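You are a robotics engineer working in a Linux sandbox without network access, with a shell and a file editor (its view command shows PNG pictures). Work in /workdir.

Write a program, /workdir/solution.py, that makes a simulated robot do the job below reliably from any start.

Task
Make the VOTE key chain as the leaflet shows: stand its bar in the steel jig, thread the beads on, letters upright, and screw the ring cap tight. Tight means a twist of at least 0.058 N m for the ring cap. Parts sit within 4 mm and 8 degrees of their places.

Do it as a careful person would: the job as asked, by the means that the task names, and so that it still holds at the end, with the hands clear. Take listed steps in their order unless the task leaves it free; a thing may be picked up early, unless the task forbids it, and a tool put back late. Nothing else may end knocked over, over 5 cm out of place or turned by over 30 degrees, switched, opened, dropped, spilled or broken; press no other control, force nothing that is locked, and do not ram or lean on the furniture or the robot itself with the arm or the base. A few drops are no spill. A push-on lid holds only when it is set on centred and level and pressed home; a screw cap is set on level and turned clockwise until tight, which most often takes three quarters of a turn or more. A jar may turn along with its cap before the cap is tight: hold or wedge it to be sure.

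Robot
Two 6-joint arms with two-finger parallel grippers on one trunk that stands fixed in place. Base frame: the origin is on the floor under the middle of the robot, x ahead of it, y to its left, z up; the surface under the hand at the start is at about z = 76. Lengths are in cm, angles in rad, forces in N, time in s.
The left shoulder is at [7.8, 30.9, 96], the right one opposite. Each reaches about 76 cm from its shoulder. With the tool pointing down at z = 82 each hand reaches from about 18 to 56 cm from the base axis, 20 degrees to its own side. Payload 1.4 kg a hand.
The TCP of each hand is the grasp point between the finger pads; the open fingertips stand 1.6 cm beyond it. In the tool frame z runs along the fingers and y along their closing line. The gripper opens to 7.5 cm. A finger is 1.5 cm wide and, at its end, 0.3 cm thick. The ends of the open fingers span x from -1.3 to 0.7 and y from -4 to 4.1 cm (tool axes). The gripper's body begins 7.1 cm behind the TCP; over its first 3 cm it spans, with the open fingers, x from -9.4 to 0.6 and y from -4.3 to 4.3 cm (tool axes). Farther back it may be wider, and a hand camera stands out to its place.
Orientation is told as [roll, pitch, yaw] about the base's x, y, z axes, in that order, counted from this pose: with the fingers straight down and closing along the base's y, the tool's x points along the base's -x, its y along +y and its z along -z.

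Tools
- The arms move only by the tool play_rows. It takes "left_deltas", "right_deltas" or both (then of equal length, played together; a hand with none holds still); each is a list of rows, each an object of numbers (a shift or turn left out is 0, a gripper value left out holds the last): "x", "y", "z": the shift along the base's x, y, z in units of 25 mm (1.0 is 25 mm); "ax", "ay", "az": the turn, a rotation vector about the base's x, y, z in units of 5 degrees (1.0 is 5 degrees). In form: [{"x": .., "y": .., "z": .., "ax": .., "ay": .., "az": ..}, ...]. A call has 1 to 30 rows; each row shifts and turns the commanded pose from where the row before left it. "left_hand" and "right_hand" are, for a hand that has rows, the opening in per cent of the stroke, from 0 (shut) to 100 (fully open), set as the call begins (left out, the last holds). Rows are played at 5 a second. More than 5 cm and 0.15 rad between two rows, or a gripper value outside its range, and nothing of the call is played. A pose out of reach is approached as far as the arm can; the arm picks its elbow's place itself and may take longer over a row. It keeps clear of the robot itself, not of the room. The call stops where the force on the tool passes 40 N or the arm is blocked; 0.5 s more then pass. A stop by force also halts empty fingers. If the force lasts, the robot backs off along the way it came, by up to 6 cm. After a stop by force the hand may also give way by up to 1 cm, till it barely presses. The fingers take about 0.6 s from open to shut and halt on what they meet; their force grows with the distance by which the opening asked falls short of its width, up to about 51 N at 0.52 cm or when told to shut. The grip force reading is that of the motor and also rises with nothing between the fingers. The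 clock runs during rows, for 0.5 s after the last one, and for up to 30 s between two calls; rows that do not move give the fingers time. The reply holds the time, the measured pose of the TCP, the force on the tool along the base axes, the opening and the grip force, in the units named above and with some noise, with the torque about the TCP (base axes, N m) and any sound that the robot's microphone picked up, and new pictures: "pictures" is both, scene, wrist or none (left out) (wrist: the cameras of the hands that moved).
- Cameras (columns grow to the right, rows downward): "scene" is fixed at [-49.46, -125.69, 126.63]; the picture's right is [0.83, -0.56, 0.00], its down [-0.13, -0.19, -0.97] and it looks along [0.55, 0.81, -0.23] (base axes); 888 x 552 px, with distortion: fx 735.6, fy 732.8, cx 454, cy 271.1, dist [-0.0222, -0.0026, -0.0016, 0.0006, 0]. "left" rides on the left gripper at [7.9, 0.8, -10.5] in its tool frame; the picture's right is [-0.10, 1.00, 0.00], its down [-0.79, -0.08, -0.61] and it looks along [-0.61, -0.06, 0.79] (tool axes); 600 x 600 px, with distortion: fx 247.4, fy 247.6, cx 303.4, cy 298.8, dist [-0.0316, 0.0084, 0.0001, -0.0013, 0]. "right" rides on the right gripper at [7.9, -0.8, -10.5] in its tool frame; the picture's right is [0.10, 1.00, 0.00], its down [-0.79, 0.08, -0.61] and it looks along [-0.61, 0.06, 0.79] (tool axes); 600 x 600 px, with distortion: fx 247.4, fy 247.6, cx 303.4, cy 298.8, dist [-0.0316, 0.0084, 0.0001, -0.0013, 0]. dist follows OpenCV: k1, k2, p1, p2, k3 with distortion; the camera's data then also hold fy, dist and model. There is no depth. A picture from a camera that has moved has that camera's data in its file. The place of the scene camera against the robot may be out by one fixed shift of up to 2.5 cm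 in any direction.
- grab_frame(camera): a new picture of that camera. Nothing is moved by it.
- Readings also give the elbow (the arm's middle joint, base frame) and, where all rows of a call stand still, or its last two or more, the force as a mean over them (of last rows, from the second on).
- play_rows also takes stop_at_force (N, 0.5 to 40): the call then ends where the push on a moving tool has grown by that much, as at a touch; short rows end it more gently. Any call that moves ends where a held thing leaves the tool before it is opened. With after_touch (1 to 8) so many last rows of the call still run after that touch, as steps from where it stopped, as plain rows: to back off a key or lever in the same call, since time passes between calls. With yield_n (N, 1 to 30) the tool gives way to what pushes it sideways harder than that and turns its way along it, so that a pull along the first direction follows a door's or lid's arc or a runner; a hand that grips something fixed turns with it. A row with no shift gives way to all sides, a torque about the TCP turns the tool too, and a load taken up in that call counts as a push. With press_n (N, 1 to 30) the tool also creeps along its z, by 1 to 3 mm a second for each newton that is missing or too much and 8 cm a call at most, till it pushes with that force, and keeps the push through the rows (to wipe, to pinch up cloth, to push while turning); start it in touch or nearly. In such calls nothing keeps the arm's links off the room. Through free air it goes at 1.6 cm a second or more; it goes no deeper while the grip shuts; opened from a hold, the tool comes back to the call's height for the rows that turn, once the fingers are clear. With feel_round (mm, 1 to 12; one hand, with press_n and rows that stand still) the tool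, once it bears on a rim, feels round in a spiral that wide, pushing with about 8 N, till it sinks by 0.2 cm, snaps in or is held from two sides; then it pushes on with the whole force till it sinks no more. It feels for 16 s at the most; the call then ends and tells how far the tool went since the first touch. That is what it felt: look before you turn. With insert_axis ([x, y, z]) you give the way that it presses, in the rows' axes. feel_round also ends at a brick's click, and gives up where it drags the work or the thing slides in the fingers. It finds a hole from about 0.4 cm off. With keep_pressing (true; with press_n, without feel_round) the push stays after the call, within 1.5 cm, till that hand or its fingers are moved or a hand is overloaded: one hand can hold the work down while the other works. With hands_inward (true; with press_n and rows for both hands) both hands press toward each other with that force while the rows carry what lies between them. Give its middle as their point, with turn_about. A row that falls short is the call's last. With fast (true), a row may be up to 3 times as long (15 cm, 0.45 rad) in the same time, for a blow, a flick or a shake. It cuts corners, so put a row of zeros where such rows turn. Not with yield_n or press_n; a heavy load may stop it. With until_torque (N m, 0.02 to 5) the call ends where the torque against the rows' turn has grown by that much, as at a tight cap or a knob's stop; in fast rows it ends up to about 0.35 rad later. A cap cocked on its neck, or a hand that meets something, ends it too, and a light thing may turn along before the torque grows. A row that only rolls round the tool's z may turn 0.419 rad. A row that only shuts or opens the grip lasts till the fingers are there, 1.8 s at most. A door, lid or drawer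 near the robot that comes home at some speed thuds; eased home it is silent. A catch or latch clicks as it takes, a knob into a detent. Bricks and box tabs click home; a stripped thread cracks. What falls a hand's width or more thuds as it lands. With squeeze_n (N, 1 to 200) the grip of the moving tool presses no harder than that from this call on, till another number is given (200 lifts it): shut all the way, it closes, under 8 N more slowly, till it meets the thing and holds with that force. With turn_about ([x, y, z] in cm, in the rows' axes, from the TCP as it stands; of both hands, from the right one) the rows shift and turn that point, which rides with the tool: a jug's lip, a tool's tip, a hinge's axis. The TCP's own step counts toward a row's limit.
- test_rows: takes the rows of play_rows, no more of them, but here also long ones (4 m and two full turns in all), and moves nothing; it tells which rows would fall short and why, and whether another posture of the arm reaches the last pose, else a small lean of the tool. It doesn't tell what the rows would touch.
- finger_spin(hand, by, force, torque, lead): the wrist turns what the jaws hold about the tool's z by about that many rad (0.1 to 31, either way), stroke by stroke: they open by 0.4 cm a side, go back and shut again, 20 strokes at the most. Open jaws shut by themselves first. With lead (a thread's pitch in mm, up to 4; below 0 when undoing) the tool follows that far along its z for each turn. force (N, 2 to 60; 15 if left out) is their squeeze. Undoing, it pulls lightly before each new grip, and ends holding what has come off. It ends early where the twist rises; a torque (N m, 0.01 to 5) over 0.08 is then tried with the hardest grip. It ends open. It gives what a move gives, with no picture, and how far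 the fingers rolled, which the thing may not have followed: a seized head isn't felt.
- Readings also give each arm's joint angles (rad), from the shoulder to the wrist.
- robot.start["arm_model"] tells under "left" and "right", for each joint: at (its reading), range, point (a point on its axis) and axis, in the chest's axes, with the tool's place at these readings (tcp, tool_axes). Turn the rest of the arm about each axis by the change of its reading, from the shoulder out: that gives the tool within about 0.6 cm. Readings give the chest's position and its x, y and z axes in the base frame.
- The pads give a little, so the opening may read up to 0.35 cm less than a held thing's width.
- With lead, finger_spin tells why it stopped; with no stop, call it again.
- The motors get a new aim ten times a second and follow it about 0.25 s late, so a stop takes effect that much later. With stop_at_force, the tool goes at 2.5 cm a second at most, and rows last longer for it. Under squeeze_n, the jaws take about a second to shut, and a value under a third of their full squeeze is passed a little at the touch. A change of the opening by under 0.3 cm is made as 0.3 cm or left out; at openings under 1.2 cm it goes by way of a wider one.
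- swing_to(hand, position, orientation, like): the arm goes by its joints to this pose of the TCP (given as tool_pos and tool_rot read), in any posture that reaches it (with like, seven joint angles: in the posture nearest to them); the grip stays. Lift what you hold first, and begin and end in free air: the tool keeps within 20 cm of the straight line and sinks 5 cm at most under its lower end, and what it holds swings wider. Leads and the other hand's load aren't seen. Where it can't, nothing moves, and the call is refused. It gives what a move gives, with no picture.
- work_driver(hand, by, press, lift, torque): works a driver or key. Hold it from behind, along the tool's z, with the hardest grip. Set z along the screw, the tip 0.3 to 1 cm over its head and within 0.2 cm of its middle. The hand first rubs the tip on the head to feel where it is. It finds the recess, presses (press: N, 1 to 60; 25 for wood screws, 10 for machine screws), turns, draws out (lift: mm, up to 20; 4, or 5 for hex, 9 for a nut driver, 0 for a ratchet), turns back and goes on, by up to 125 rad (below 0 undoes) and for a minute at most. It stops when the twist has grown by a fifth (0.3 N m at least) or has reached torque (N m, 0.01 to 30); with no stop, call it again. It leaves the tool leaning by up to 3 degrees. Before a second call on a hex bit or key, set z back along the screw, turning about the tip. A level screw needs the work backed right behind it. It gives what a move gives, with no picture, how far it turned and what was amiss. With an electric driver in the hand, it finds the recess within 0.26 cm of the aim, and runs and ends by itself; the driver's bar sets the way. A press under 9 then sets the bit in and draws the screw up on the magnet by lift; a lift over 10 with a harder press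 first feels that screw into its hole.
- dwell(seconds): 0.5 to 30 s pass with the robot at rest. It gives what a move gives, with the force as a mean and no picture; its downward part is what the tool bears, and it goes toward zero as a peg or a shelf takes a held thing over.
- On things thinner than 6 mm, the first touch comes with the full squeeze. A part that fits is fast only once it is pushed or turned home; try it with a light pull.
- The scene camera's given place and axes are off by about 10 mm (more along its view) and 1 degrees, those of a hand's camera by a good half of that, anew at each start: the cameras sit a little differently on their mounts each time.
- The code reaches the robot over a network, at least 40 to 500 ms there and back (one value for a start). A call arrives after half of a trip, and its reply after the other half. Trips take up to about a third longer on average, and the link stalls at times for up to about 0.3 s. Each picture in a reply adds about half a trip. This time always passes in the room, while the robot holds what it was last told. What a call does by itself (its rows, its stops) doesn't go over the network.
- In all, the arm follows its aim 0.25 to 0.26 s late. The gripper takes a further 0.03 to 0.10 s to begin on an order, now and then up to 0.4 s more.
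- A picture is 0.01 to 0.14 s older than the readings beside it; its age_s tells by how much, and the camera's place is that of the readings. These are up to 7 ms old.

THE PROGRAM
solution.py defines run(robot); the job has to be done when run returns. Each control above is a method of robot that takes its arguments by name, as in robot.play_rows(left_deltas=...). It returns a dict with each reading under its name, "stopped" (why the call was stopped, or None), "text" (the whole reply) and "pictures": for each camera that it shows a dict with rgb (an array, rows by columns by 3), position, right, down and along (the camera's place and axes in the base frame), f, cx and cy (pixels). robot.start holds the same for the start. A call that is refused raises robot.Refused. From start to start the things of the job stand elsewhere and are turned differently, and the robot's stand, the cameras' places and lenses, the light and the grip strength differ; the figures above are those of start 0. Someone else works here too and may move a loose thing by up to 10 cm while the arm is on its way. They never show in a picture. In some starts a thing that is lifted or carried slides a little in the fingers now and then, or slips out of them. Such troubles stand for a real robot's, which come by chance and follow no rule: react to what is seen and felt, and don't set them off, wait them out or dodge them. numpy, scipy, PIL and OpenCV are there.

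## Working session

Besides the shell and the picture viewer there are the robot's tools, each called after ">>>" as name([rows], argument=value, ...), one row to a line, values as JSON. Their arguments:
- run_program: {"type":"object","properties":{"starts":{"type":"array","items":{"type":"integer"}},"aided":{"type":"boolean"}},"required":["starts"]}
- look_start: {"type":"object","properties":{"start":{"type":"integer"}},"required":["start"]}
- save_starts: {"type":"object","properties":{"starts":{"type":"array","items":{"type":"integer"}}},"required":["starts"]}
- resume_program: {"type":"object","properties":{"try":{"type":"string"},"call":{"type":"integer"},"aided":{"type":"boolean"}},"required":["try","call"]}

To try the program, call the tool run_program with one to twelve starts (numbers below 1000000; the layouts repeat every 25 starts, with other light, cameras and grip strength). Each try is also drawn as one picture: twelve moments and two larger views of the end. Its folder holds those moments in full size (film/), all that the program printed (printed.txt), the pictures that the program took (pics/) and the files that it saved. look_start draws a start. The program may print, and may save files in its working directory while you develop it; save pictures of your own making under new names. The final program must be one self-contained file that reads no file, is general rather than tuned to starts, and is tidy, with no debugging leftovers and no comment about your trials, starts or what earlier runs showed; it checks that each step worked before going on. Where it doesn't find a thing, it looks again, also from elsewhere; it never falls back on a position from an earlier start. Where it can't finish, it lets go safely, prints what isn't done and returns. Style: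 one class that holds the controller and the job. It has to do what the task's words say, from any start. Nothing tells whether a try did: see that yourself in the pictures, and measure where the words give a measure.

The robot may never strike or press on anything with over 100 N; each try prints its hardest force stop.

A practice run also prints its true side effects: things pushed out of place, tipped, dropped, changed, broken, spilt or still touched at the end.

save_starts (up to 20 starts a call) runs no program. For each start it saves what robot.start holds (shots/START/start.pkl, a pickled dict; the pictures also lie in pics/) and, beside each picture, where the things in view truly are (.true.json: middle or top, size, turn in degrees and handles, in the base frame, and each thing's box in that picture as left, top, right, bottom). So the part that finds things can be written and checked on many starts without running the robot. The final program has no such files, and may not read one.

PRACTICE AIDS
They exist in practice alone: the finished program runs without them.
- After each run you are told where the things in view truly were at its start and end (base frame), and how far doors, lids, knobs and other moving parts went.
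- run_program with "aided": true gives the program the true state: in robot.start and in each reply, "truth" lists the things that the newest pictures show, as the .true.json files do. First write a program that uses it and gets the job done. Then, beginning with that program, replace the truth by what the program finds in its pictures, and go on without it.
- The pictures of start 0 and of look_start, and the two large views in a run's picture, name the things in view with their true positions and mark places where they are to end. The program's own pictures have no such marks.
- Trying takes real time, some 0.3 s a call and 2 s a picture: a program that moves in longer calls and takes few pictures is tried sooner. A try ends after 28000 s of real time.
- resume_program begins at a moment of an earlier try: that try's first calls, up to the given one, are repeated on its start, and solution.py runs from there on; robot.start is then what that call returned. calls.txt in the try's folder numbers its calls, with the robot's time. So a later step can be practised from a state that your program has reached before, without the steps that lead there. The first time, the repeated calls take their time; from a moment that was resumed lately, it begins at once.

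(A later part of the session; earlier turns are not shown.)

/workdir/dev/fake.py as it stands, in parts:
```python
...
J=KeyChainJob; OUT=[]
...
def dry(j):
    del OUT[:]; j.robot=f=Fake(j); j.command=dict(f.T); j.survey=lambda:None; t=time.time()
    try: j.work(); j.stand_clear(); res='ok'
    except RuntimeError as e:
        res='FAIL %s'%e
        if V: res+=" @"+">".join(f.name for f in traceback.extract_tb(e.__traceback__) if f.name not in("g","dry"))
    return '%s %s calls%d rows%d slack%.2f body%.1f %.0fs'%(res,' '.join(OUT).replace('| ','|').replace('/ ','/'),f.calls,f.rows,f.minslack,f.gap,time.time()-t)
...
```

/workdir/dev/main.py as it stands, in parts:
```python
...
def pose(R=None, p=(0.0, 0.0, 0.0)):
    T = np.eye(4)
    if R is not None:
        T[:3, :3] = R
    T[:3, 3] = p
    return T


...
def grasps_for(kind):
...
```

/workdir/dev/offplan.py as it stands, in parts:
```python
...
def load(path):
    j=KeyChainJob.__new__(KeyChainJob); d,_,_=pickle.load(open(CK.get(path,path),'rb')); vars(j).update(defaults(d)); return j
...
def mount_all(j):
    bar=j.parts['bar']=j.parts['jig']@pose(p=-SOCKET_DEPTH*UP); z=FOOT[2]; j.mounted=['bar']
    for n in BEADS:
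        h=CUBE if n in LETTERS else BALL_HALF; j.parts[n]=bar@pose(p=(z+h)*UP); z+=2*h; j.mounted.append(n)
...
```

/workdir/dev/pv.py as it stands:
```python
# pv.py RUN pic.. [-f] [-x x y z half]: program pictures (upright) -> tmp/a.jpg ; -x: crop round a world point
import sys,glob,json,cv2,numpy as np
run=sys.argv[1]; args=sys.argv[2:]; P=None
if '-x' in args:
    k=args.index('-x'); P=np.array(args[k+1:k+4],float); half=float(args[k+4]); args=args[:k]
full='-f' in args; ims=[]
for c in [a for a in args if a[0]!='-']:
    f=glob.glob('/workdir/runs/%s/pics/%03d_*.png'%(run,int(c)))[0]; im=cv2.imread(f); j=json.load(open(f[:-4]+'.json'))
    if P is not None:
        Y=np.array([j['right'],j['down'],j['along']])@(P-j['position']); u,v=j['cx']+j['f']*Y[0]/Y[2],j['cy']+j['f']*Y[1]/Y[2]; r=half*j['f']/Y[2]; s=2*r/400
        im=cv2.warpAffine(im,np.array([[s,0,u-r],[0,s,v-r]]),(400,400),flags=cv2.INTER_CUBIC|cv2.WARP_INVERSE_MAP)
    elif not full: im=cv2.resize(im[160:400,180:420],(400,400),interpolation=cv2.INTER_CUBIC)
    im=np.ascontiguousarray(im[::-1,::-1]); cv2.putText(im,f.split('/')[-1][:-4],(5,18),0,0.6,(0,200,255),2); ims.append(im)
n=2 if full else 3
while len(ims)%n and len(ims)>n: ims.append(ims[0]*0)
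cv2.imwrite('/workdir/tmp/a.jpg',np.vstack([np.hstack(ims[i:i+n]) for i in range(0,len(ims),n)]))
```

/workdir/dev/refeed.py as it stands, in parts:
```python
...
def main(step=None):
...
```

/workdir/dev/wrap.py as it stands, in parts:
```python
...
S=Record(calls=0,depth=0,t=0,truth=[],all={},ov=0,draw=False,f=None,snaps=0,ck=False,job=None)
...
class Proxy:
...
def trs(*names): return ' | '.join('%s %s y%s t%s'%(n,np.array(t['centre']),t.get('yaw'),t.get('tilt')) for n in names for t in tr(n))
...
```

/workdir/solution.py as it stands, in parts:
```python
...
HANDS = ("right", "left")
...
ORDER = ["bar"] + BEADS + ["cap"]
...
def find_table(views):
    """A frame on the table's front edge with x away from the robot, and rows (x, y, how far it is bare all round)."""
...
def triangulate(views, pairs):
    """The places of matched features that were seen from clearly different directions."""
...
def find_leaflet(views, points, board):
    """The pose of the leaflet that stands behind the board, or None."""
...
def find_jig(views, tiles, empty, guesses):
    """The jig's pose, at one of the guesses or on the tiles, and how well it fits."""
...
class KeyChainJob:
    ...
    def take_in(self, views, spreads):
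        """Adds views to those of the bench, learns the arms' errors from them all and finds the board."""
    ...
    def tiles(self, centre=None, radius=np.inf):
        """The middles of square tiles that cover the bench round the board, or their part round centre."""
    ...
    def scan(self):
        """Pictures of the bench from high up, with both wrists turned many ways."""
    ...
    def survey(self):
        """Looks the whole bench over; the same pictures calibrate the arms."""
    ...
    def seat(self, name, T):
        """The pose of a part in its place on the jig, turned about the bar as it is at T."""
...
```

```bash
cd /workdir; ./py dev/pv.py 058_start237 358 360 362 364 366 382 -x 45.3 -11.5 77 5; for f in runs/04[068]_*/log.txt runs/056*/log.txt runs/03[2345]*/log.txt; do awk -v f=$f '/ pick cap/{if(p)print f,p,"ok"; p=$0; sub(/.*pick cap /,"",p); next} /!!/{if(p && ($0 ~ /fetch>pick/)){m=$0; sub(/.*RuntimeError/,"",m); print f,p,"FAIL",substr(m,1,90); p=""}} /(feed|put_down) /{if(p){print f,p,"ok"; p=""}}' $f; done | grep -a -v 'cost=0.00} ok' | sed 's/runs.//; s/.log.txt//'
```

```text
040_start100 right {key=(barrel,13,9) opening=1.88 cost=2.00} ok
040_start112 left {key=(barrel,37,9) opening=1.88 cost=2.00} ok
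046_start102 left {key=(barrel,37,9) opening=1.88 cost=0.50} ok
046_start103 left {key=(barrel,12,5) opening=1.88 cost=2.00} ok
046_start109 right {key=(barrel,35,6) opening=1.88 cost=2.00} ok
048_start110 right {key=(barrel,36,6) opening=1.88 cost=2.00} ok
048_start111 left {key=(barrel,36,8) opening=1.88 cost=2.00} ok
048_start113 left {key=(rim,30,270,36) opening=3.96 cost=3.00} ok
048_start118 left {key=(barrel,37,8) opening=1.88 cost=2.00} ok
056_start122 right {key=(barrel,36,5) opening=1.88 cost=0.50} ok
056_start124 right {key=(barrel,36,4) opening=1.88 cost=2.00} FAIL ('a move was cut short: stopped in row 7 (right hand): the held thing left the tool; the c
056_start125 left {key=(barrel,37,9) opening=1.88 cost=2.00} ok
056_start137 left {key=(barrel,37,9) opening=1.88 cost=2.00} FAIL ('a move was cut short: stopped in row 1 (left hand): the held thing left the tool; the co
056_start137 right {key=(rim,45,270,24) opening=3.96 cost=3.00} ok
056_start146 right {key=(barrel,13,4) opening=1.88 cost=2.00} ok
032_start11 left {key=(barrel,36,8) opening=1.88 cost=2.00} ok
032_start9 right {key=(barrel,35,6) opening=1.88 cost=2.00} ok
033_start13 left {key=(rim,30,270,36) opening=3.96 cost=3.00} ok
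033_start23 left {key=(barrel,35,6) opening=1.88 cost=0.50} ok
033_start24 right {key=(barrel,36,4) opening=1.88 cost=2.00} ok
034_start25 left {key=(barrel,37,8) opening=1.88 cost=2.00} ok
035_start41 left {key=(rim,30,270,36) opening=3.96 cost=3.00} ok
035_start46 right {key=(barrel,14,6) opening=1.88 cost=0.50} FAIL ('a move was cut short: the held thing left the tool') @ set_cap>fetch>pick>slide>move
035_start46 left {key=(barrel,14,7) opening=1.88 cost=0.50} ok
035_start46 right {key=(barrel,14,7) opening=1.88 cost=2.00} ok
035_start46 right {key=(barrel,35,6) opening=1.88 cost=2.00} ok
```

View /workdir/tmp/a.jpg

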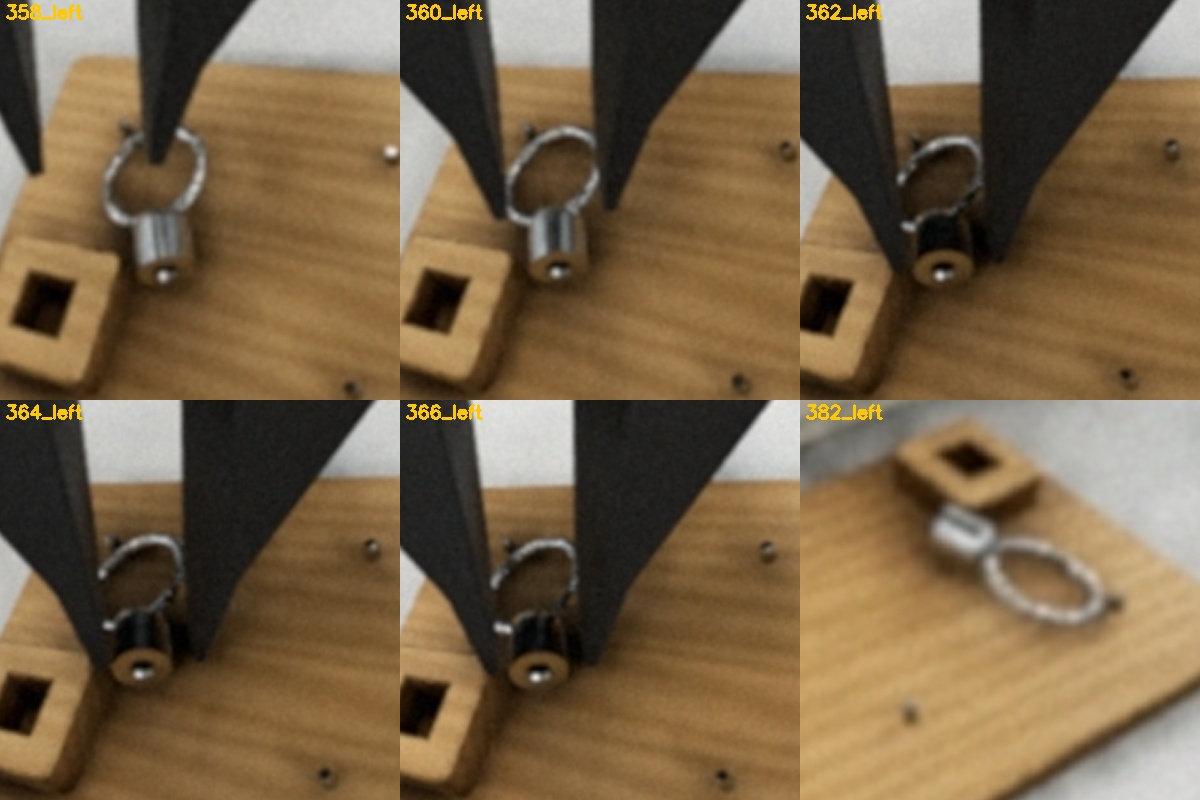

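```bash
cd /workdir; sed -n 1048,1078p runs/056_start124/log.txt | cut -c1-230; echo; sed -n 910,940p runs/056_start137/log.txt | cut -c1-230
```

```text
 400  797.4 c188.0      pick cap right {key=(barrel,36,4) opening=1.88 cost=2.00}
 400  797.4 c188.0        take_hold cap right {key=(barrel,36,4) opening=1.88 cost=2.00} 4.50 35.00
 400  797.4 c188.0          park left
 401  808.7 c188.2            > play l 21  p [31.99 42.02 98.03] tr [ 0  1 -3] F [2.8 1.  3.1] M [ 0.    0.04 -0.02] w 2.64 0.1  
 402  809.7 c188.2          > play r 1 {'right_hand': 25.07} p [ 46.7  -26.28  91.66] tr [ 0 -1  0] F [-3.4  2.  -1.3] M [ 0.01 -0.05 -0.01] w 1.99 0.1  
 403  813.7 c188.5          > play r 15 {'right_hand': 25.07} p [53.29 -4.88 83.31] tr [ 1 -1  0] F [-3.6 -3.5 -0.1] M [0.02 0.   0.03] w 1.99 0.0  
 403  813.7 c188.5          close_in cap right [[52.69 -4.19 78.69] z[ 0.46 -0.05 -0.89]]
 403  813.7 c188.5            confirm cap right 0.70
 404  813.7 c188.5              >snap right
 404  813.7 c188.6              fit ov363 cap_model r s=0.46 turn 0.0 shift [ 2.37 -0.58  0.48] rda [-2.2  -1.16 -0.08]
 404  813.7 c188.6               truth cap[54.2 -3.6 77.3] y-179.0 t96 err[-1.9 -0.   1.3] dyaw-0 tilt94 | bar[ 46.7 -28.   83.2] y-64.0 t0 err[-0.3 -0.6  0. ] dyaw0 tilt0
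 405  815.4 c188.6            > play r 4  p [52.68 -4.96 80.74] tr [ 0 -1 -1] F [-2.4 -2.4  1.7] M [0.   0.06 0.01] w 1.99 0.1  
 405  815.4 c188.6            confirm cap right
 406  815.4 c188.6              >snap right
 406  815.4 c188.7              fit ov364 cap_model r s=0.45 turn 0.0 shift [-1.64  1.87  0.28] rda [1.04 2.27 0.24]
 406  815.4 c188.7               truth cap[54.2 -3.6 77.3] y-179.0 t96 err[-1.9 -0.   1.3] dyaw-0 tilt94 | bar[ 46.7 -28.   83.2] y-64.0 t0 err[-0.3 -0.6  0. ] dyaw0 tilt0
 407  817.5 c188.7            > play r 6  p [53.29 -4.75 78.97] tr [ 1  0 -2] F [-4.6 -3.   1.8] M [0.   0.07 0.02] w 1.99 0.2  
 407  817.5 c188.7            confirm cap right 0.25
 408  817.5 c188.7              >snap right
 408  817.5 c188.7              fit ov365 cap_model r s=0.46 turn 0.0 shift [ 1.33 -1.41 -0.28] rda [-0.84 -1.76 -0.2 ]
 408  817.5 c188.7               truth cap[54.2 -3.5 77.3] y-180.0 t97 err[-1.9 -1.   1.3] dyaw1 tilt94 | bar[ 46.7 -28.   83.2] y-64.0 t0 err[-0.3 -0.6  0. ] dyaw0 tilt0
 409  819.2 c188.8            > play r 4  p [53.5  -4.94 78.93] tr [ 1  0 -2] F [-5.3 -3.5  2.7] M [ 0.06  0.08 -0.02] w 1.99 0.0  
 409  819.2 c188.8            confirm cap right 0.25
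 410  819.2 c188.8              >snap right
 410  819.2 c188.9              fit ov366 cap_model r s=0.46 turn 0.0 shift [ 0.61 -0.34  0.06] rda [-0.52 -0.47 -0.05]
 410  819.2 c188.9               truth cap[54.2 -3.5 77.3] y-180.0 t97 err[-1.9 -1.   1.3] dyaw1 tilt94 | bar[ 46.7 -28.   83.2] y-64.0 t0 err[-0.3 -0.6  0. ] dyaw0 tilt0
 410  819.2 c188.9           = close_in True
 411  820.8 c188.9          > play r 1 {'squeeze_n': 5.0, 'right_hand': 0.0} p [53.62 -4.96 78.9 ] tr [ 0  0 -2] F [1.1 1.1 0.7] M [-0.03  0.02  0.01] w 1.23 7.8  
 412  822.2 c188.9          > play r 1 {'squeeze_n': 35.0, 'right_hand': 0.0} p [53.62 -4.96 78.89] tr [ 0  0 -1] F [ 0.  -0.4  2.1] M [0.   0.05 0.  ] w 1.19 28.3  
 413  824.1 c188.9        > play r 7  p [53.69 -4.99 81.63] tr [ 0 -1  2] F [ 2.4  2.  -0.6] M [ 0.02  0.02 -0.01] w 0.0 4.3 stopped in row 7 (right hand): the held thing left the tool; the commanded pose is now the measured one 
 413  824.1 c188.9    !! RuntimeError('a move was cut short: stopped in row 7 (right hand): the held thing left the tool; the commanded pose is now the measured one') @ set_cap>fetch>pick>slide>move

 315  609.7 c162.6      pick cap left {key=(barrel,37,9) opening=1.88 cost=2.00}
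 315  609.7 c162.6        take_hold cap left {key=(barrel,37,9) opening=1.88 cost=2.00} 4.50 35.00
 316  624.8 c162.9          > play l 24 {'left_hand': 25.07} p [ 46.34 -10.84  83.29] tr [ 1  0 -1] F [-3.1  2.6  0.6] M [-0.03  0.01  0.03] w 1.92 0.0  
 316  624.8 c162.9          close_in cap left [[ 46.96 -10.16  78.68] z[ 0.28 -0.53 -0.8 ]]
 316  624.8 c162.9            confirm cap left 0.70
 317  624.8 c162.9              >snap left
 317  624.8 c163.0              fit ov255 cap_model l s=0.44 turn 0.0 shift [ 1.31 -0.8   0.22] rda [ 1.03 -1.16 -0.08]
 317  624.8 c163.0               truth cap[ 45.3 -12.3  77.3] y-62.0 t97 err[-0.6  1.7  1.2] dyaw2 tilt98 | bar[ 45.2 -28.7  83.2] y-80.0 t0 err[ 0.1 -0.2 -0. ] dyaw-0 tilt0
 318  626.7 c163.0            > play l 5  p [46.02 -9.76 80.42] tr [ 1 -1 -1] F [-0.9 -0.5  1.5] M [0.06 0.06 0.02] w 1.92 0.1  
 318  626.7 c163.0            confirm cap left
 319  626.7 c163.0              >snap left
 319  626.7 c163.1              fit ov256 cap_model l s=0.46 turn 0.0 shift [ 0.42  0.29 -0.32] rda [-0.32 -0.51 -0.06]
 319  626.7 c163.1               truth cap[ 45.3 -12.3  77.3] y-62.0 t97 err[-0.6  1.7  1.2] dyaw2 tilt98 | bar[ 45.2 -28.7  83.2] y-80.0 t0 err[ 0.1 -0.2 -0. ] dyaw-0 tilt0
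 320  628.8 c163.1            > play l 6  p [ 46.67 -11.01  78.86] tr [ 0 -1 -3] F [ 1.5 -0.8  2.4] M [0.07 0.06 0.01] w 1.92 0.1  
 320  628.8 c163.1            confirm cap left 0.25
 321  628.8 c163.1              >snap left
 321  628.8 c163.2              fit ov257 cap_model l s=0.53 turn 0.0 shift [-0.1  -2.14  1.79] rda [2.7  0.72 0.12]
 321  628.8 c163.2               truth cap[ 45.5 -12.5  77.3] y-62.0 t97 err[-2.6  3.6  1.2] dyaw2 tilt98 | bar[ 45.2 -28.7  83.2] y-80.0 t0 err[ 0.1 -0.2 -0. ] dyaw-0 tilt0
 322  630.4 c163.2            > play l 4  p [ 46.55 -11.29  78.94] tr [ 1  0 -2] F [-2.5  3.   1.5] M [-0.04  0.01 -0.02] w 1.92 0.1  
 322  630.4 c163.2            confirm cap left 0.25
 323  630.4 c163.2              >snap left
 323  630.4 c163.3              fit ov258 cap_model l s=0.47 turn 0.0 shift [-0.17  0.24 -0.15] rda [-0.31  0.11  0.01]
 323  630.4 c163.3               truth cap[ 45.4 -12.5  77.3] y-62.0 t97 err[-1.6  3.7  1.2] dyaw2 tilt98 | bar[ 45.2 -28.7  83.2] y-80.0 t0 err[ 0.1 -0.2 -0. ] dyaw-0 tilt0
 324  632.1 c163.3            > play l 4  p [ 46.49 -11.11  78.89] tr [ 2 -1 -2] F [-3.3  2.7  1.3] M [-0.03  0.02 -0.02] w 1.92 0.1  
 324  632.1 c163.3            confirm cap left 0.25
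 325  632.1 c163.3              >snap left
 325  632.1 c163.3              fit ov259 cap_model l s=0.47 turn 0.0 shift [ 0.45  0.18 -0.28] rda [-0.21 -0.51 -0.06]
 325  632.1 c163.3               truth cap[ 45.4 -12.5  77.3] y-62.0 t97 err[-1.6  3.7  1.2] dyaw2 tilt98 | bar[ 45.2 -28.7  83.2] y-80.0 t0 err[ 0.1 -0.2 -0. ] dyaw-0 tilt0
 325  632.1 c163.3           = close_in True
 326  634.0 c163.3          > play l 1 {'squeeze_n': 5.0, 'left_hand': 0.0} p [ 46.83 -11.36  79.17] tr [-2  1 -4] F [ 1.7 -0.9  0.5] M [-0.01 -0.06  0.  ] w 0.0 15.7 stopped in row 1 (left hand): the held thing left the tool; the
 326  634.0 c163.3    !! RuntimeError('a move was cut short: stopped in row 1 (left hand): the held thing left the tool; the commanded pose is now the measured one') @ set_cap>fetch>pick>take_hold>grip>move
```

```bash
cd /workdir; sed -n 1,75p dev/p1.py; cat dev/fake.py
```

```text
"""Assembles the VOTE key chain: bar into the jig, six beads on, ring cap screwed tight.

Lengths are in cm and angles in rad. A pose is a 4 x 4 matrix in the base frame.
"""
import collections
import functools
import itertools
from types import SimpleNamespace as Record

import cv2
import numpy as np
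from scipy import ndimage, stats
from scipy.sparse import csgraph
from scipy.spatial import ConvexHull, distance
from scipy.spatial.transform import Rotation

HANDS = ("right", "left")
OTHER = {"right": "left", "left": "right"}
SIDE = {"right": -1.0, "left": 1.0}
UP = np.array([0.0, 0.0, 1.0])
DOWN = np.diag([-1.0, 1.0, -1.0])
rad = np.radians
norm = np.linalg.norm

# The arms: link lengths, the wrist's centre in the tool frame and the joints' ranges.
UPPER_ARM, FOREARM, FOREARM_BEND, WRIST_LINK, SHOULDER_OUT = 26.4, 25.225, 0.2402, 7.4, 2.0
WRIST = np.array([-4.42, 0.0, -16.63])
JOINT_LOW = np.array([-1.7, -1.5, 0.52, -1.48, -1.5, -2.05])
JOINT_HIGH = np.array([1.7, 2.0, 3.0, 1.48, 1.5, 2.05])
# Near full stretch the elbow's angle changes fast, so the room that it has left counts for less.
LOW_WEIGHT = np.array([1.0, 1.0, 0.35, 1.0, 1.0, 1.0])
# About how far each joint moves the hand for a radian.
LEVERS = np.array([55.0, 55.0, 45.0, 25.0, 20.0, 12.0])
# Boxes (middle, size) that cover the robot's own body: the plate and the arms' pedestals on it.
BODY = [((4.0, 0.0, 82.1), (25.0, 90.0, 5.2)), ((6.0, 30.0, 90.0), (11.5, 11.5, 14.0)), ((6.0, -30.0, 90.0), (11.5, 11.5, 14.0))]
# How far an arm's errors may go: six joint offsets, and its camera's turn and shift.
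ARM_ERROR = np.r_[rad([1.2, 0.7, 0.6, 2.0, 1.5, 2.5]), rad([0.5] * 3), [0.6] * 3]
ARM_NOISE = np.r_[rad([0.1] * 3), [0.06] * 3]
# A finger in the tool frame: z, its back edge's x, its front edge's x and its thickness there.
FINGER = np.array([[1.6, -0.45, 0.55, 0.3], [1.0, -0.85, 0.8, 0.4], [0.0, -1.6, 0.85, 0.55], [-1.3, -2.5, 0.95, 0.85],
                   [-4.8, -5.2, 1.25, 2.5], [-6.2, -9.4, 1.3, 2.5]])
# The gripper's stroke; its touch, and its squeeze across a ring, on a part and for screwing (N); a tight cap's twist (N m).
STROKE, TOUCH, LIGHT, SQUEEZE, FIRM, TWIST = 7.5, 5.0, 18.0, 35.0, 50.0, 0.08
# How high the hand arrives over a part and over the cap's ring, and a part over its mate.
HOVER, RING_HOVER, APPROACH = 4.5, 3.5, 2.0
BEADS = ["first round", "E", "T", "O", "V", "last round"]
ORDER = ["bar"] + BEADS + ["cap"]
TABLE = 76.0
BENCH, TILE = ((28.0, -42.0), (68.0, 42.0)), 5.2
# Where the right and the left hand look from at first: x, y, z, and yaw and pitch in degrees.
SCAN = [((36, -30, 97, 0, 20), (34, 30, 97, 0, 20)), ((43, -24, 95, 60, 10), (42, 22, 95, -65, 12)),
        ((41, -32, 94, -20, 3), (41, 4, 95, -20, 25)), ((41, -16, 94, 5, 8), (40, 16, 94, -10, 5)),
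        ((41, -2, 95, 20, 22), (41, 30, 94, 25, 3)), ((39, 8, 95, 70, 30), (33, 40, 95, -35, 40)),
        ((34, -20, 95, -25, 40), (38, 20, 96, 35, 35))]


# ---------------------------------------------------------------- geometry

def rot(vector):
    return cv2.Rodrigues(np.asarray(vector, float))[0]


def rotvec(R):
    return Rotation.from_matrix(R).as_rotvec()


def rx(angle):
    return rot([angle, 0.0, 0.0])


def ry(angle):
    return rot([0.0, angle, 0.0])


def rz(angle):
# kinematic dry run of the whole job (no pictures): fake.py LAYOUT.. [-v] [-m SEED moves the jig]
from offplan import *
import wrap as W, copy
V='-v' in sys.argv
class Fake:
    class Refused(Exception): pass
    def __init__(s,j): s.j=j; s.T={h:reading_pose(j.reply,h) for h in HANDS}; s.w={h:j.width(h) for h in HANDS}; s.calls=s.rows=0; s.minslack=9; s.turn=0; s.gap=9
    def play_rows(s,**k):
        s.calls+=1; stopped=None; j=s.j
        n=max(len(k.get(h+'_deltas',[])) for h in HANDS); s.rows+=n
        for h in HANDS:
            for r in k.get(h+'_deltas',[]):
                st=np.array([r[a] for a in('ax','ay','az','x','y','z')])*np.repeat([rad(5),2.5],3)
                assert norm(st[:3])<=0.15 and norm(st[3:])<=5,('row',st)
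                if 'until_torque' in k:
                    if s.turn>=rad(1400): stopped='torque'; break
                    s.turn-=st[2]
                s.T[h]=nudged(s.T[h],st); q=joints_for(s.T[h],h)
                sl=-1 if q is None else min((q-JOINT_LOW).min(),(JOINT_HIGH-q).min()); s.minslack=min(s.minslack,sl); s.gap=min(s.gap,body_gap(q,h) if q is not None else 9)
            if h+'_hand' in k:
                s.w[h]=k[h+'_hand']*STROKE/100
                if s.w[h]==0: s.w[h]=s.next_width-0.05
        r={'stopped':stopped,'text':''}
        for h in HANDS:
            r[h+'_tool_pos']=s.T[h][:3,3]; r[h+'_tool_rot']=Rotation.from_matrix(s.T[h][:3,:3]@DOWN).as_euler('xyz'); r[h+'_width']=s.w[h]
        return r
J=KeyChainJob; OUT=[]
J.snap=lambda s,h:Record(T=s.tool(h)@s.eye(h),hand=h)
J.confirm=lambda s,n,h,w=0:True
J.sight_load=lambda s,h,m,w:None
def see_load(s,h,strict=True): s.parts[s.load[h].name]=s.held_pose(h)
J.see_load=see_load
def find_again(s,n):
    if len(s.inspect(s.parts[n][:3,3],3))<3: OUT.append('fewviews')
J.find_again=find_again
M.turn_seen=lambda m,v,T:(OUT.append('fewviews') if len(v)<3 else None) or 0.0
J.pushes_aside=lambda *a:False
def check_seated(s,n,v): s.mounted=ORDER[:ORDER.index(n)+1]; return True
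J.check_seated=check_seated
_th=J.take_hold
def th(s,n,h,o,*a):
    s.robot.next_width=o.width
    if o.key[0][:4]!='ring' or n not in s.mounted: OUT.append('%s:%s%s%s'%(n.replace(' round','R'),h[0],'' if not V else ' %s %s'%(o.key,pit(s.parts[n]@o.T)),'' if not o.cost else '(c%.1f)'%o.cost))
    else: OUT.append('|' if o.key[0]=='ring flat' else '/')
    return _th(s,n,h,o,*a)
J.take_hold=th
_po=J.post_observer
def po(s,h,t,w):
    r=_po(s,h,t,w); l=s.load[h]
    d=(w[2]@l.T)[2,3]-s.seat(l.name,w[2]@l.T)[2,3]
    OUT.append('[p%.0f%s%s%s]'%(np.degrees(np.arctan2(-w[2][2,0],-w[2][2,2])),' drop%.1f'%d if d>0.3 else '','' if r else ' NOOBS',' '+pit(w[2]) if V else '')); return r
J.post_observer=po
_wd=J.withdraw
def wd(s,h,length=4.0):
    a=s.tool(h); _wd(s,h,length); b=s.tool(h)
    g=min(s.room(h,shifted(a,(b-a)[:3,3]*f),s.width(h),s.obstacles()) for f in np.linspace(0,1,17))
    if g<-0.02: OUT.append('WD%.2f'%g)
J.withdraw=wd
def dry(j):
    del OUT[:]; j.robot=f=Fake(j); j.command=dict(f.T); j.survey=lambda:None; t=time.time()
    try: j.work(); j.stand_clear(); res='ok'
    except RuntimeError as e:
        res='FAIL %s'%e
        if V: res+=" @"+">".join(f.name for f in traceback.extract_tb(e.__traceback__) if f.name not in("g","dry"))
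    return '%s %s calls%d rows%d slack%.2f body%.1f %.0fs'%(res,' '.join(OUT).replace('| ','|').replace('/ ','/'),f.calls,f.rows,f.minslack,f.gap,time.time()-t)
if __name__=='__main__':
    for a in sys.argv[1:]:
        if a[0]=='-': continue
        j=load(int(a))
        if a=='21': j.parts['O']=pose(p=[55.7,3.0,77.65])
        print(a,dry(j),flush=True)
```

```bash
cd /workdir
cat dev/offplan.py; cat > dev/capdry2.py <<'E'
# cap-only dry run, shallow barrel cost given by -cN
from fake import *
import main
c=[float(a[2:]) for a in sys.argv if a[:2]=='-c']
for o in main.grasps_for('cap'):
    if c and o.key[0]=='barrel' and o.cost==2.0: o.cost=c[0]
for a in sys.argv[1:]:
    if a[0]=='-': continue
    j=load(int(a))
    if a=='21': j.parts['O']=pose(p=[55.7,3.0,77.65])
    mount_all(j); j.placed=7; j.screw_cap=lambda:None; j.square_up=lambda n:None; T=j.parts['cap']
    print(a,'cap',T[:3,3].round(1),'tilt%.0f roll%.0f'%(np.degrees(np.arccos(T[2,2])),np.degrees(np.arcsin(T[2,0]))),dry(j).split('calls')[0],flush=True)
E
(cd dev; ../py capdry2.py $(seq 0 24) > ../tmp/d1.txt 2>&1 & ../py capdry2.py -c9 $(seq 0 24) > ../tmp/d2.txt 2>&1; wait); paste -d'|' tmp/d1.txt <(sed 's/.*roll[-0-9]* //' tmp/d2.txt) | cut -c1-200
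```

```text
from wrap import *
import wrap
wrap.log=lambda *a:None
CK={s:'/workdir/runs/%s_start%d/ck_survey.pkl'%('011' if s in(0,1,2,7) else '008' if s==4 else '012' if s in (5,6,8,9,10,11,12,13,14) else '013',s) for s in range(25)}
def load(path):
    j=KeyChainJob.__new__(KeyChainJob); d,_,_=pickle.load(open(CK.get(path,path),'rb')); vars(j).update(defaults(d)); return j
def pit(T): return 'yaw%.0f pitch%.0f roll%.0f'%(np.degrees(heading(np.cross(T[:3,1],UP))),np.degrees(np.arctan2(-T[2,0],-T[2,2])),np.degrees(np.arcsin(T[2,1])))
def mount_all(j):
    bar=j.parts['bar']=j.parts['jig']@pose(p=-SOCKET_DEPTH*UP); z=FOOT[2]; j.mounted=['bar']
    for n in BEADS:
        h=CUBE if n in LETTERS else BALL_HALF; j.parts[n]=bar@pose(p=(z+h)*UP); z+=2*h; j.mounted.append(n)
def chain(j,name,goals,**how):
    out=[]
    for k in range(5):
        t=time.time()
        try: s=j.plan(name,goals,**how)
        except RuntimeError as e: out.append('FAIL'); break
        out.append('%s %s c%.1f %s -> %s %s (%.1fs)'%(s.hand[0],s.grasp.key,s.grasp.cost,pit(j.parts[name]@s.grasp.T),s.to[:2,3].round(0),pit(s.to@s.grasp.T),time.time()-t))
        j.parts[name]=s.to
        if s.final: break
    return out
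Traceback (most recent call last):|Traceback (most recent call last):
  File "/workdir/dev/capdry2.py", line 12, in <module>|  File "/workdir/dev/capdry2.py", line 12, in <module>
    print(a,'cap',T[:3,3].round(1),'tilt%.0f roll%.0f'%(np.degrees(np.arccos(T[2,2])),np.degrees(np.arcsin(T[2,0]))),dry(j).split('calls')[0],flush=True)|    print(a,'cap',T[:3,3].round(1),'tilt%.0f r
  File "/workdir/dev/fake.py", line 61, in dry|  File "/workdir/dev/fake.py", line 61, in dry
    try: j.work(); j.stand_clear(); res='ok'|    try: j.work(); j.stand_clear(); res='ok'
  File "/workdir/dev/main.py", line 2076, in work|  File "/workdir/dev/main.py", line 2076, in work
    self.set_cap()|    self.set_cap()
  File "/workdir/dev/wrap.py", line 89, in g|  File "/workdir/dev/wrap.py", line 89, in g
    try: r=f(self,*a,**k)|    try: r=f(self,*a,**k)
  File "/workdir/dev/main.py", line 2010, in set_cap|  File "/workdir/dev/main.py", line 2010, in set_cap
    hand, end = self.fetch("cap", goals, bar[2, 3] + BAR_LENGTH + APPROACH, HANDS)|    hand, end = self.fetch("cap", goals, bar[2, 3] + BAR_LENGTH + APPROACH, HANDS)
  File "/workdir/dev/wrap.py", line 89, in g|  File "/workdir/dev/wrap.py", line 89, in g
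    try: r=f(self,*a,**k)|    try: r=f(self,*a,**k)
  File "/workdir/dev/main.py", line 1797, in fetch|  File "/workdir/dev/main.py", line 1797, in fetch
    self.put_down(hand, step.to)|    self.put_down(hand, step.to)
  File "/workdir/dev/wrap.py", line 89, in g|  File "/workdir/dev/wrap.py", line 89, in g
    try: r=f(self,*a,**k)|    try: r=f(self,*a,**k)
  File "/workdir/dev/main.py", line 1777, in put_down|  File "/workdir/dev/main.py", line 1777, in put_down
    self.let_go(hand, T)|    self.let_go(hand, T)
  File "/workdir/dev/wrap.py", line 89, in g|  File "/workdir/dev/wrap.py", line 89, in g
    try: r=f(self,*a,**k)|    try: r=f(self,*a,**k)
  File "/workdir/dev/main.py", line 1768, in let_go|  File "/workdir/dev/main.py", line 1768, in let_go
    self.withdraw(hand)|    self.withdraw(hand)
  File "/workdir/dev/fake.py", line 55, in wd|  File "/workdir/dev/fake.py", line 55, in wd
    a=s.tool(h); _wd(s,h,length); b=s.tool(h)|    a=s.tool(h); _wd(s,h,length); b=s.tool(h)
  File "/workdir/dev/wrap.py", line 89, in g|  File "/workdir/dev/wrap.py", line 89, in g
    try: r=f(self,*a,**k)|    try: r=f(self,*a,**k)
TypeError: KeyChainJob.withdraw() takes 2 positional arguments but 3 were given|TypeError: KeyChainJob.withdraw() takes 2 positional arguments but 3 were given
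```

```bash
cd /workdir; python3 - <<'E'
p='/workdir/dev/fake.py'; s=open(p).read()
a=s.index('_wd=J.withdraw'); b=s.index('def dry(j)')
open(p,'w').write(s[:a]+s[b:])
E
(cd dev; ../py capdry2.py $(seq 0 24) > ../tmp/d1.txt 2>&1 & ../py capdry2.py -c9 $(seq 0 24) > ../tmp/d2.txt 2>&1; wait); paste -d'|' tmp/d1.txt <(sed 's/.*roll[-0-9]* //' tmp/d2.txt) | cut -c1-170 | head -30
```

```text
0 cap [46.9 -5.  76.7] tilt92 roll-21 ok cap:r(c2.0) cap:l [p90] |ok cap:r(c0.5) cap:l [p90] 
1 cap [39.1 10.5 76.8] tilt91 roll-24 ok cap:l [p90] |ok cap:l [p90] 
2 cap [51.2 -9.9 77.9] tilt109 roll-26 ok cap:l(c0.5) [p98] |ok cap:l(c0.5) [p98] 
3 cap [39.  13.6 76.9] tilt100 roll3 ok cap:l(c2.0) cap:l [p90] |ok cap:l(c0.5) [p82] 
4 cap [48.9  2.6 77.6] tilt97 roll-9 ok cap:l(c2.0) [p98] |ok cap:r [p90] 
5 cap [38.4 -5.  76.7] tilt91 roll29 ok cap:r [p90] |ok cap:r [p90] 
6 cap [43.4  2.2 77.8] tilt106 roll-9 ok cap:l cap:l [p98] |ok cap:l cap:l [p98] 
7 cap [37.1  0.9 76.8] tilt0 roll0 ok cap:r [p30] |ok cap:r [p30] 
8 cap [48.9 17.1 77.6] tilt97 roll-10 ok cap:l cap:l [p90] |ok cap:l cap:l [p90] 
9 cap [38.7 -4.5 76.8] tilt93 roll-19 ok cap:r(c2.0) [p82] |ok cap:r(c0.5) [p82] 
10 cap [42.  -2.9 76.7] tilt89 roll24 ok cap:r(c2.0) [p90] |ok cap:r(c0.5) [p90] 
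11 cap [34.8 -0.1 76.8] tilt96 roll-12 ok cap:l(c2.0) [p90] |ok cap:l(c0.5) [p90] 
12 cap [ 48.  -10.7  77.7] tilt97 roll-8 ok cap:r(c3.5) cap:l [p82] |ok cap:r(c3.5) cap:l [p82] 
13 cap [53.  12.  76.7] tilt80 roll-6 ok cap:l(c3.0) cap:l [p82] |ok cap:l(c3.0) cap:l [p82] 
14 cap [41.3 12.5 77.9] tilt113 roll-11 ok cap:r [p82] |ok cap:r [p82] 
15 cap [43.1 -9.  76.7] tilt82 roll1 ok cap:r [p82] |ok cap:r [p82] 
16 cap [51.4  2.4 76.6] tilt79 roll-6 ok cap:l(c3.0) cap:l [p82] |ok cap:l(c3.0) cap:l [p82] 
17 cap [45.6 -7.7 77.6] tilt99 roll10 ok cap:r [p90] |ok cap:r [p90] 
18 cap [51.4 -2.9 77.7] tilt106 roll-3 ok cap:r(c3.0) cap:r [p82] |ok cap:r(c3.0) cap:r [p82] 
19 cap [35.1  2.1 76.5] tilt75 roll-1 ok cap:l [p82] |ok cap:l [p82] 
20 cap [39.8 -0.8 77.6] tilt110 roll7 ok cap:l [p82] |ok cap:l [p82] 
21 cap [53.6  2.4 77.6] tilt96 roll8 ok cap:r(c2.0) cap:r [p90] |ok cap:l(c3.0) cap:l [p82] 
22 cap [52.7 -7.  77.6] tilt99 roll-1 ok cap:r(c0.5) [p90] |ok cap:r(c0.5) [p90] 
23 cap [43.7 24.1 76.8] tilt100 roll-3 ok cap:l(c0.5) [p82] |ok cap:l(c0.5) [p82] 
24 cap [53.3 -4.8 77.7] tilt95 roll0 ok cap:r(c2.0) [p90] |ok cap:r cap:r [p82] 
```

```bash
cd /workdir; cat > dev/sol_mid.py <<'E'
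# takes over an unaided try at the cap (all beads on): survey, checkpoint, stop
import sys; sys.path.insert(0,'/workdir/dev')
from wrap import *
@guarded
def run(robot):
    pics={}
    for h in HANDS: r=robot.grab_frame(camera=h); pics[h]=r['pictures'][h]
    p=Proxy(robot); p.start=dict(r,pictures=pics); S.ck=True; j=S.job=KeyChainJob(p); S.calls=BASE+2
    j.high,j.views,j.pairs=j.scan(),[],[]
    j.take_in(j.high,(20,12,8,5,3,2,1.5,1,0.7,0.5,0.5,0.5))
    j.edge,j.bare=find_table(j.high); j.leaflet=find_leaflet(j.high,triangulate(j.views,j.pairs),j.board)
    j.parts['jig']=find_jig(j.views,j.tiles(),False,[])[0]
    for n in ORDER[:7]: j.parts[n]=j.seat(n,j.parts['jig'])
    j.mounted=ORDER[:7]; j.placed=7
    j.survey(); print(j.parts.get('cap'),j.mounted,trs('cap'))
BASE=334
E
cp dev/sol_mid.py solution.py
```

```text
(no output)
```

>>> resume_program(try="058_start227", call=334, aided=true)

```text
start 227: the program ran to its end; ended at 716 s after 2 calls; force stops 0; side effects: none; picture: runs/059_start227/film.png
truly, at the start (base frame, cm): beading jig middle [48.2, -18.1, 77.1], turned -167.0 degrees; key chain bar middle [53.6, -8.8, 83.2], turned -90.0 degrees; round bead middle [56.9, -8.7, 76.7], turned -166.0 degrees; gold e bead middle [50.9, -1.2, 77.6], turned 47.0 degrees; red t bead middle [44.5, 8.9, 76.8], turned 103.0 degrees; silver o bead middle [53.6, 10.8, 77.6], turned -76.0 degrees; blue v bead middle [44.6, 3.8, 76.8], turned -70.0 degrees; round bead middle [53.5, -5.3, 77.5], turned 105.0 degrees; ring cap middle [48.8, -11.4, 77.1], turned -51.0 degrees; bead board middle [51.0, 1.0, 77.0], turned -90.0 degrees; stir stick middle [53.4, 53.2, 76.1], turned -94.0 degrees; key chain leaflet middle [66.0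, -10.0, 90.5], turned -90.0 degrees; stir stick middle [56.6, 54.0, 76.1], turned -89.0 degrees; stir stick middle [59.8, 53.2, 76.1], turned -92.0 degrees; stir stick middle [63.0, 54.0, 76.1], turned -87.0 degrees
truly, at the end (base frame, cm): beading jig middle [48.2, -18.1, 77.1], turned -167.0 degrees; key chain bar middle [48.2, -18.1, 83.2], turned -77.0 degrees; round bead middle [48.2, -18.2, 88.1], turned -139.0 degrees; gold e bead middle [48.2, -18.1, 81.4], turned 15.0 degrees; red t bead middle [48.2, -18.1, 83.1], turned 15.0 degrees; silver o bead middle [48.2, -18.1, 84.8], turned -73.0 degrees; blue v bead middle [48.2, -18.1, 86.5], turned -74.0 degrees; round bead middle [48.2, -18.1, 79.9], turned 144.0 degrees; ring cap middle [49.9, -12.2, 77.4], turned -12.0 degrees; stir stick middle [53.4, 53.2, 76.1], turned -94.0 degrees; key chain leaflet middle [66.0, -10.0, 90.5], turned -90.0 degrees; stir stick middle [56.6, 54.0, 76.1], turned -89.0 degrees; bead board middle [51.1, 1.0, 77.0], turned -90.0 degrees; stir stick middle [59.8, 53.2, 76.1], turned -92.0 degrees; stir stick middle [63.0, 54.0, 76.1], turned -87.0 degrees
truly, parts that move: charm mould right edge turns from 0 (shut) to 80 (open) degrees: -0 at the start, -0 to -0 on the way, -0 at the end; charm mould left edge turns from 0 (shut) to 80 (open) degrees: 0 at the start, 0 to 0 on the way, 0 at the end
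pose(robot.start, hand)) @ camera_pose(robot.start["pictures"][hand])
                            ~~~~~~~~~~~~^^^^^^^^^^^^^^^^^^^
  File "/workdir/dev/main.py", line 186, in reading_pose
    return pose(Rotation.from_euler("xyz", reply[hand + "_tool_rot"]).as_matrix() @ DOWN, reply[hand + "_tool_pos"])
                                           ~~~~~^^^^^^^^^^^^^^^^^^^^
KeyError: 'right_tool_rot'

calls 0 t 714 cpu 1
```

```bash
cd /workdir; python3 - <<'E'
p='/workdir/dev/sol_mid.py'; s=open(p).read()
s=s.replace("""    for h in HANDS: r=robot.grab_frame(camera=h); pics[h]=r['pictures'][h]
""","""    r=robot.dwell(seconds=1.0)
    for h in HANDS: pics[h]=robot.grab_frame(camera=h)['pictures'][h]
""").replace("BASE+2","BASE+3")
open(p,'w').write(s)
E
cp dev/sol_mid.py solution.py
```

```text
(no output)
```

>>> resume_program(try="058_start227", call=334, aided=true)

```text
start 227: the program ran to its end; ended at 947 s after 107 calls; force stops 0; side effects: none; picture: runs/060_start227/film.png
truly, at the start (base frame, cm): beading jig middle [48.2, -18.1, 77.1], turned -167.0 degrees; key chain bar middle [53.6, -8.8, 83.2], turned -90.0 degrees; round bead middle [56.9, -8.7, 76.7], turned -166.0 degrees; gold e bead middle [50.9, -1.2, 77.6], turned 47.0 degrees; red t bead middle [44.5, 8.9, 76.8], turned 103.0 degrees; silver o bead middle [53.6, 10.8, 77.6], turned -76.0 degrees; blue v bead middle [44.6, 3.8, 76.8], turned -70.0 degrees; round bead middle [53.5, -5.3, 77.5], turned 105.0 degrees; ring cap middle [48.8, -11.4, 77.1], turned -51.0 degrees; bead board middle [51.0, 1.0, 77.0], turned -90.0 degrees; stir stick middle [53.4, 53.2, 76.1], turned -94.0 degrees; key chain leaflet middle [66.0, -10.0, 90.5], turned -90.0 degrees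; stir stick middle [56.6, 54.0, 76.1], turned -89.0 degrees; stir stick middle [59.8, 53.2, 76.1], turned -92.0 degrees; stir stick middle [63.0, 54.0, 76.1], turned -87.0 degrees
truly, at the end (base frame, cm): beading jig middle [48.2, -18.1, 77.1], turned -167.0 degrees; key chain bar middle [48.2, -18.1, 83.2], turned -77.0 degrees; round bead middle [48.2, -18.2, 88.1], turned -139.0 degrees; gold e bead middle [48.2, -18.1, 81.4], turned 15.0 degrees; red t bead middle [48.2, -18.1, 83.1], turned 15.0 degrees; silver o bead middle [48.2, -18.1, 84.8], turned -73.0 degrees; blue v bead middle [48.2, -18.1, 86.5], turned -74.0 degrees; round bead middle [48.2, -18.1, 79.9], turned 144.0 degrees; ring cap middle [49.9, -12.2, 77.4], turned -12.0 degrees; bead board middle [51.1, 1.0, 77.0], turned -90.0 degrees; key chain leaflet middle [66.0, -10.0, 90.5], turned -90.0 degrees; stir stick middle [53.4, 53.2, 76.1], turned -94.0 degrees; charm mould left edge middle [79.5, -16.8, 76.2], turned to 0.0 degrees (shut 0.0, open 80.0); stir stick middle [56.6, 54.0, 76.1], turned -89.0 degrees; charm mould middle [79.5, -23.0, 76.4], turned -90.0 degrees; round flag charm middle [82.2, -18.8, 76.5], turned -90.0 degrees
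truly, parts that move: kitchen scale tare button slides from 0 (shut) to 2 (open) mm: -0 at the start, -0 to -0 on the way, -0 at the end; charm mould right edge turns from 0 (shut) to 80 (open) degrees: -0 at the start, -0 to -0 on the way, -0 at the end; letter mould left edge turns from 0 (shut) to 80 (open) degrees: 0 at the start, 0 to 0 on the way, 0 at the end; charm mould left edge turns from 0 (shut) to 80 (open) degrees: 0 at the start, 0 to 0 on the way, 0 at the end
[[ 0.59  0.74 -0.31 51.28]
 [-0.33 -0.13 -0.94 -9.84]
 [-0.74  0.66  0.16 77.16]
 [ 0.    0.    0.    1.  ]] ['bar', 'first round', 'E', 'T', 'O', 'V', 'last round'] cap [ 49.9 -12.2  77.4] y-12.0 t95
calls 441 t 946 cpu 65
```

```bash
cd /workdir; cp dev/old/proven_058.py solution.py; tail -22 runs/060_start227/log.txt | cut -c1-220; ls runs/060_start227 | head; ls runs/060_start227/pics/*.png | tail -12 | xargs -n1 basename | tr '\n' ' '; ./py dev/pv.py 060_start227 $(ls runs/060_start227/pics/*.png | xargs -n1 basename | cut -d_ -f1 | sort -n | tail -22 | head -18 | awk 'NR%2') -x 50 -12 77.2 5; sed -n 1,60p dev/p2.py
```

```text
 435  901.9 c 49.3        recognise (cap) list6 [57.75  6.38 76.8 ]
 435  901.9 c 51.4         = recognise {kind=cap place=[57.75  6.38 76.8 ] score=0.30}
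 435  901.9 c 51.5        recognise (cap) list6 [57.75  9.18 76.8 ]
 435  901.9 c 53.5         = recognise {kind=cap place=[57.75  9.18 76.8 ] score=0.33}
 435  901.9 c 53.5        recognise (cap) list6 [ 57.4  -18.22  77.6 ]
 435  901.9 c 55.5         = recognise {kind=cap place=[ 57.4  -18.22  77.6 ] score=0.34}
 435  901.9 c 55.5        recognise (cap) list6 [ 55.8  -18.27  79.  ]
 435  901.9 c 57.4         = recognise {kind=cap place=[ 55.8  -18.27  79.  ] score=0.29}
 435  901.9 c 57.5        recognise (cap) list6 [ 53.6  -17.87  79.  ]
 435  901.9 c 59.3         = recognise {kind=cap place=[ 53.6  -17.87  79.  ] score=0.20}
 435  901.9 c 59.3       = identify list15
 435  901.9 c 60.7      identify list35 list7 0.42
 435  901.9 c 60.7        recognise (cap) list6 [ 49.75 -15.12  79.  ]
 435  901.9 c 62.5         = recognise {kind=cap place=[ 49.75 -15.12  79.  ] score=0.22}
 435  901.9 c 62.5       = identify ({kind=cap place=[ 49.75 -15.12  79.  ] score=0.22})
 441  946.1 c 63.6      identify ({hand=right},{hand=right},{hand=right}) ([ 50.9  -10.32  77.6 ]) 0.35
 441  946.1 c 63.6        recognise (cap) ({hand=right},{hand=right},{hand=right}) [ 50.9  -10.32  77.6 ]
 441  946.1 c 64.7         = recognise {kind=cap place=[ 50.9  -10.32  77.6 ] score=0.37}
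 441  946.1 c 64.7       = identify ()
 441  946.1 c 64.7     = look_for list16
 441  946.1 c 64.7  ERR mm bar [ 0 -1  0] first round [ 0 -1  0] E [ 0 -1  0] T [ 0 -1  0] O [ 0 -1  0] V [ 0 -1  0] last round [ 0 -1 82] jig [ 0 -1  0] cap [ 0 -1  1]
 441  946.1 c 64.7  CHECKPOINT survey7_441 call 441
calls.txt
ck_survey7_441.pkl
film
film.png
log.txt
pics
printed.txt
solution.py
466_right.png 468_right.png 470_right.png 472_right.png 474_right.png 476_right.png 479_right.png 481_right.png 483_right.png 485_right.png 487_right.png 490_right.png 
# ---------------------------------------------------------------- the parts
# A bead's frame lies in its middle with z up its hole, the bar's and the cap's under their feet with the ring in
# the xz plane, and the board's and the jig's in the middle of their tops with x along them.

CUBE, BALL, BALL_HALF, BORE, SINK = 0.85, 0.9, 0.7, 0.26, 0.06
BOARD, JIG, SOCKET, SOCKET_DEPTH = (25.0, 10.0, 0.8), (8.0, 6.0, 2.2), 0.66, 1.4
LEAFLET, LEAFLET_LEAN, BLOCK, BLOCK_AT = (42.0, 30.4), rad(18), (3.3, 3.3, 1.2), (-9.8, -2.6, 0.0)
PEGS = [(x, y, 0.0) for x in (9.8, 3.4, -3.0) for y in (-2.6, 2.6)] + [(-9.8, 2.6, 0.0)]
FOOT, BAR_LENGTH, SHAFT = (1.2, 1.2, 2.4), 12.8, 0.2
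BARREL, BARREL_LENGTH, DOME, RING, RING_HEIGHT, WIRE = 0.64, 1.1, 0.92, 1.35, 2.8, 0.13
# How far the cap sinks over the bar's tip by itself, how much farther when screwed, and how much a turn.
CAP_MOUTH, THREAD, PITCH = 0.52, 0.33, 0.085
# Tightening the cap turns the beads a little clockwise with it, so the cubes go on this far ahead of square.
AHEAD = rad(2.8)
# Boxes (middle, size) that cover each kind of part.
SOLIDS = {"cube": [((0, 0, 0), (1.7, 1.7, 1.7))], "jig": [((0, 0, -JIG[2] / 2), JIG)],
          "round": [((0, 0, 0), (1.6, 1.6, 0.8)), ((0, 0, 0), (1.1, 1.1, 1.4))],
          "bar": [((0, 0, FOOT[2] / 2), FOOT), ((0, 0, BAR_LENGTH / 2), (0.5, 0.5, BAR_LENGTH))],
          "cap": [((0, 0, 0.7), (1.3, 1.3, 1.4)), ((0, 0, RING_HEIGHT), (3.0, 0.25, 3.0))]}
# The letters' outlines, anticlockwise, and whether they are lighter (1) or darker (-1) than their beads.
OVAL = np.array([(np.cos(a), np.sin(a)) for a in np.arange(12) * np.pi / 6])
LETTERS = {
    "T": (1, [[(-.15, -.6), (.15, -.6), (.15, .26), (.5, .26), (.5, .6), (-.5, .6), (-.5, .26), (-.15, .26)]]),
    "V": (1, [[(-.15, -.6), (.15, -.6), (.56, .6), (.26, .6), (0, -.23), (-.26, .6), (-.56, .6)]]),
    "E": (-1, [[(-.38, -.55), (.4, -.55), (.4, -.33), (-.13, -.33), (-.13, -.11), (.33, -.11), (.33, .11),
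                (-.13, .11), (-.13, .33), (.4, .33), (.4, .55), (-.38, .55)]]),
    "O": (-1, [OVAL * 0.58, OVAL[::-1] * 0.35])}


def kind_of(name):
    return "cube" if name in LETTERS else name.split()[-1]


def half_height(bead):
    return CUBE if bead in LETTERS else BALL_HALF


def seat_height(name):
    """How high a part's frame lies over the bar's underside once it is put on."""
    if name not in BEADS:
        return {"bar": 0.0, "cap": BAR_LENGTH - CAP_MOUTH}[name]
    return FOOT[2] + sum(2 * half_height(below) for below in BEADS[:BEADS.index(name)]) + half_height(name)


def body_of(name, T):
    """The middle of a part's thickest piece."""
    return apply(T, SOLIDS[kind_of(name)][0][0])


def corners_of(name):
    signs = np.array(list(itertools.product((-0.5, 0.5), (-0.5, 0.5), np.linspace(-0.5, 0.5, 5))))
    return np.vstack([signs * size + centre for centre, size in SOLIDS[kind_of(name)]])


# A model is a function of the eye's place in the part's frame. It gives the edges seen from there, as rows of
# point, direction, weight of "lighter on its left" and weight of "an edge either way".

def edge(a, b, gap, light=0.0, plain=1.0):
    a, b = np.asarray(a, float), np.asarray(b, float)
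```

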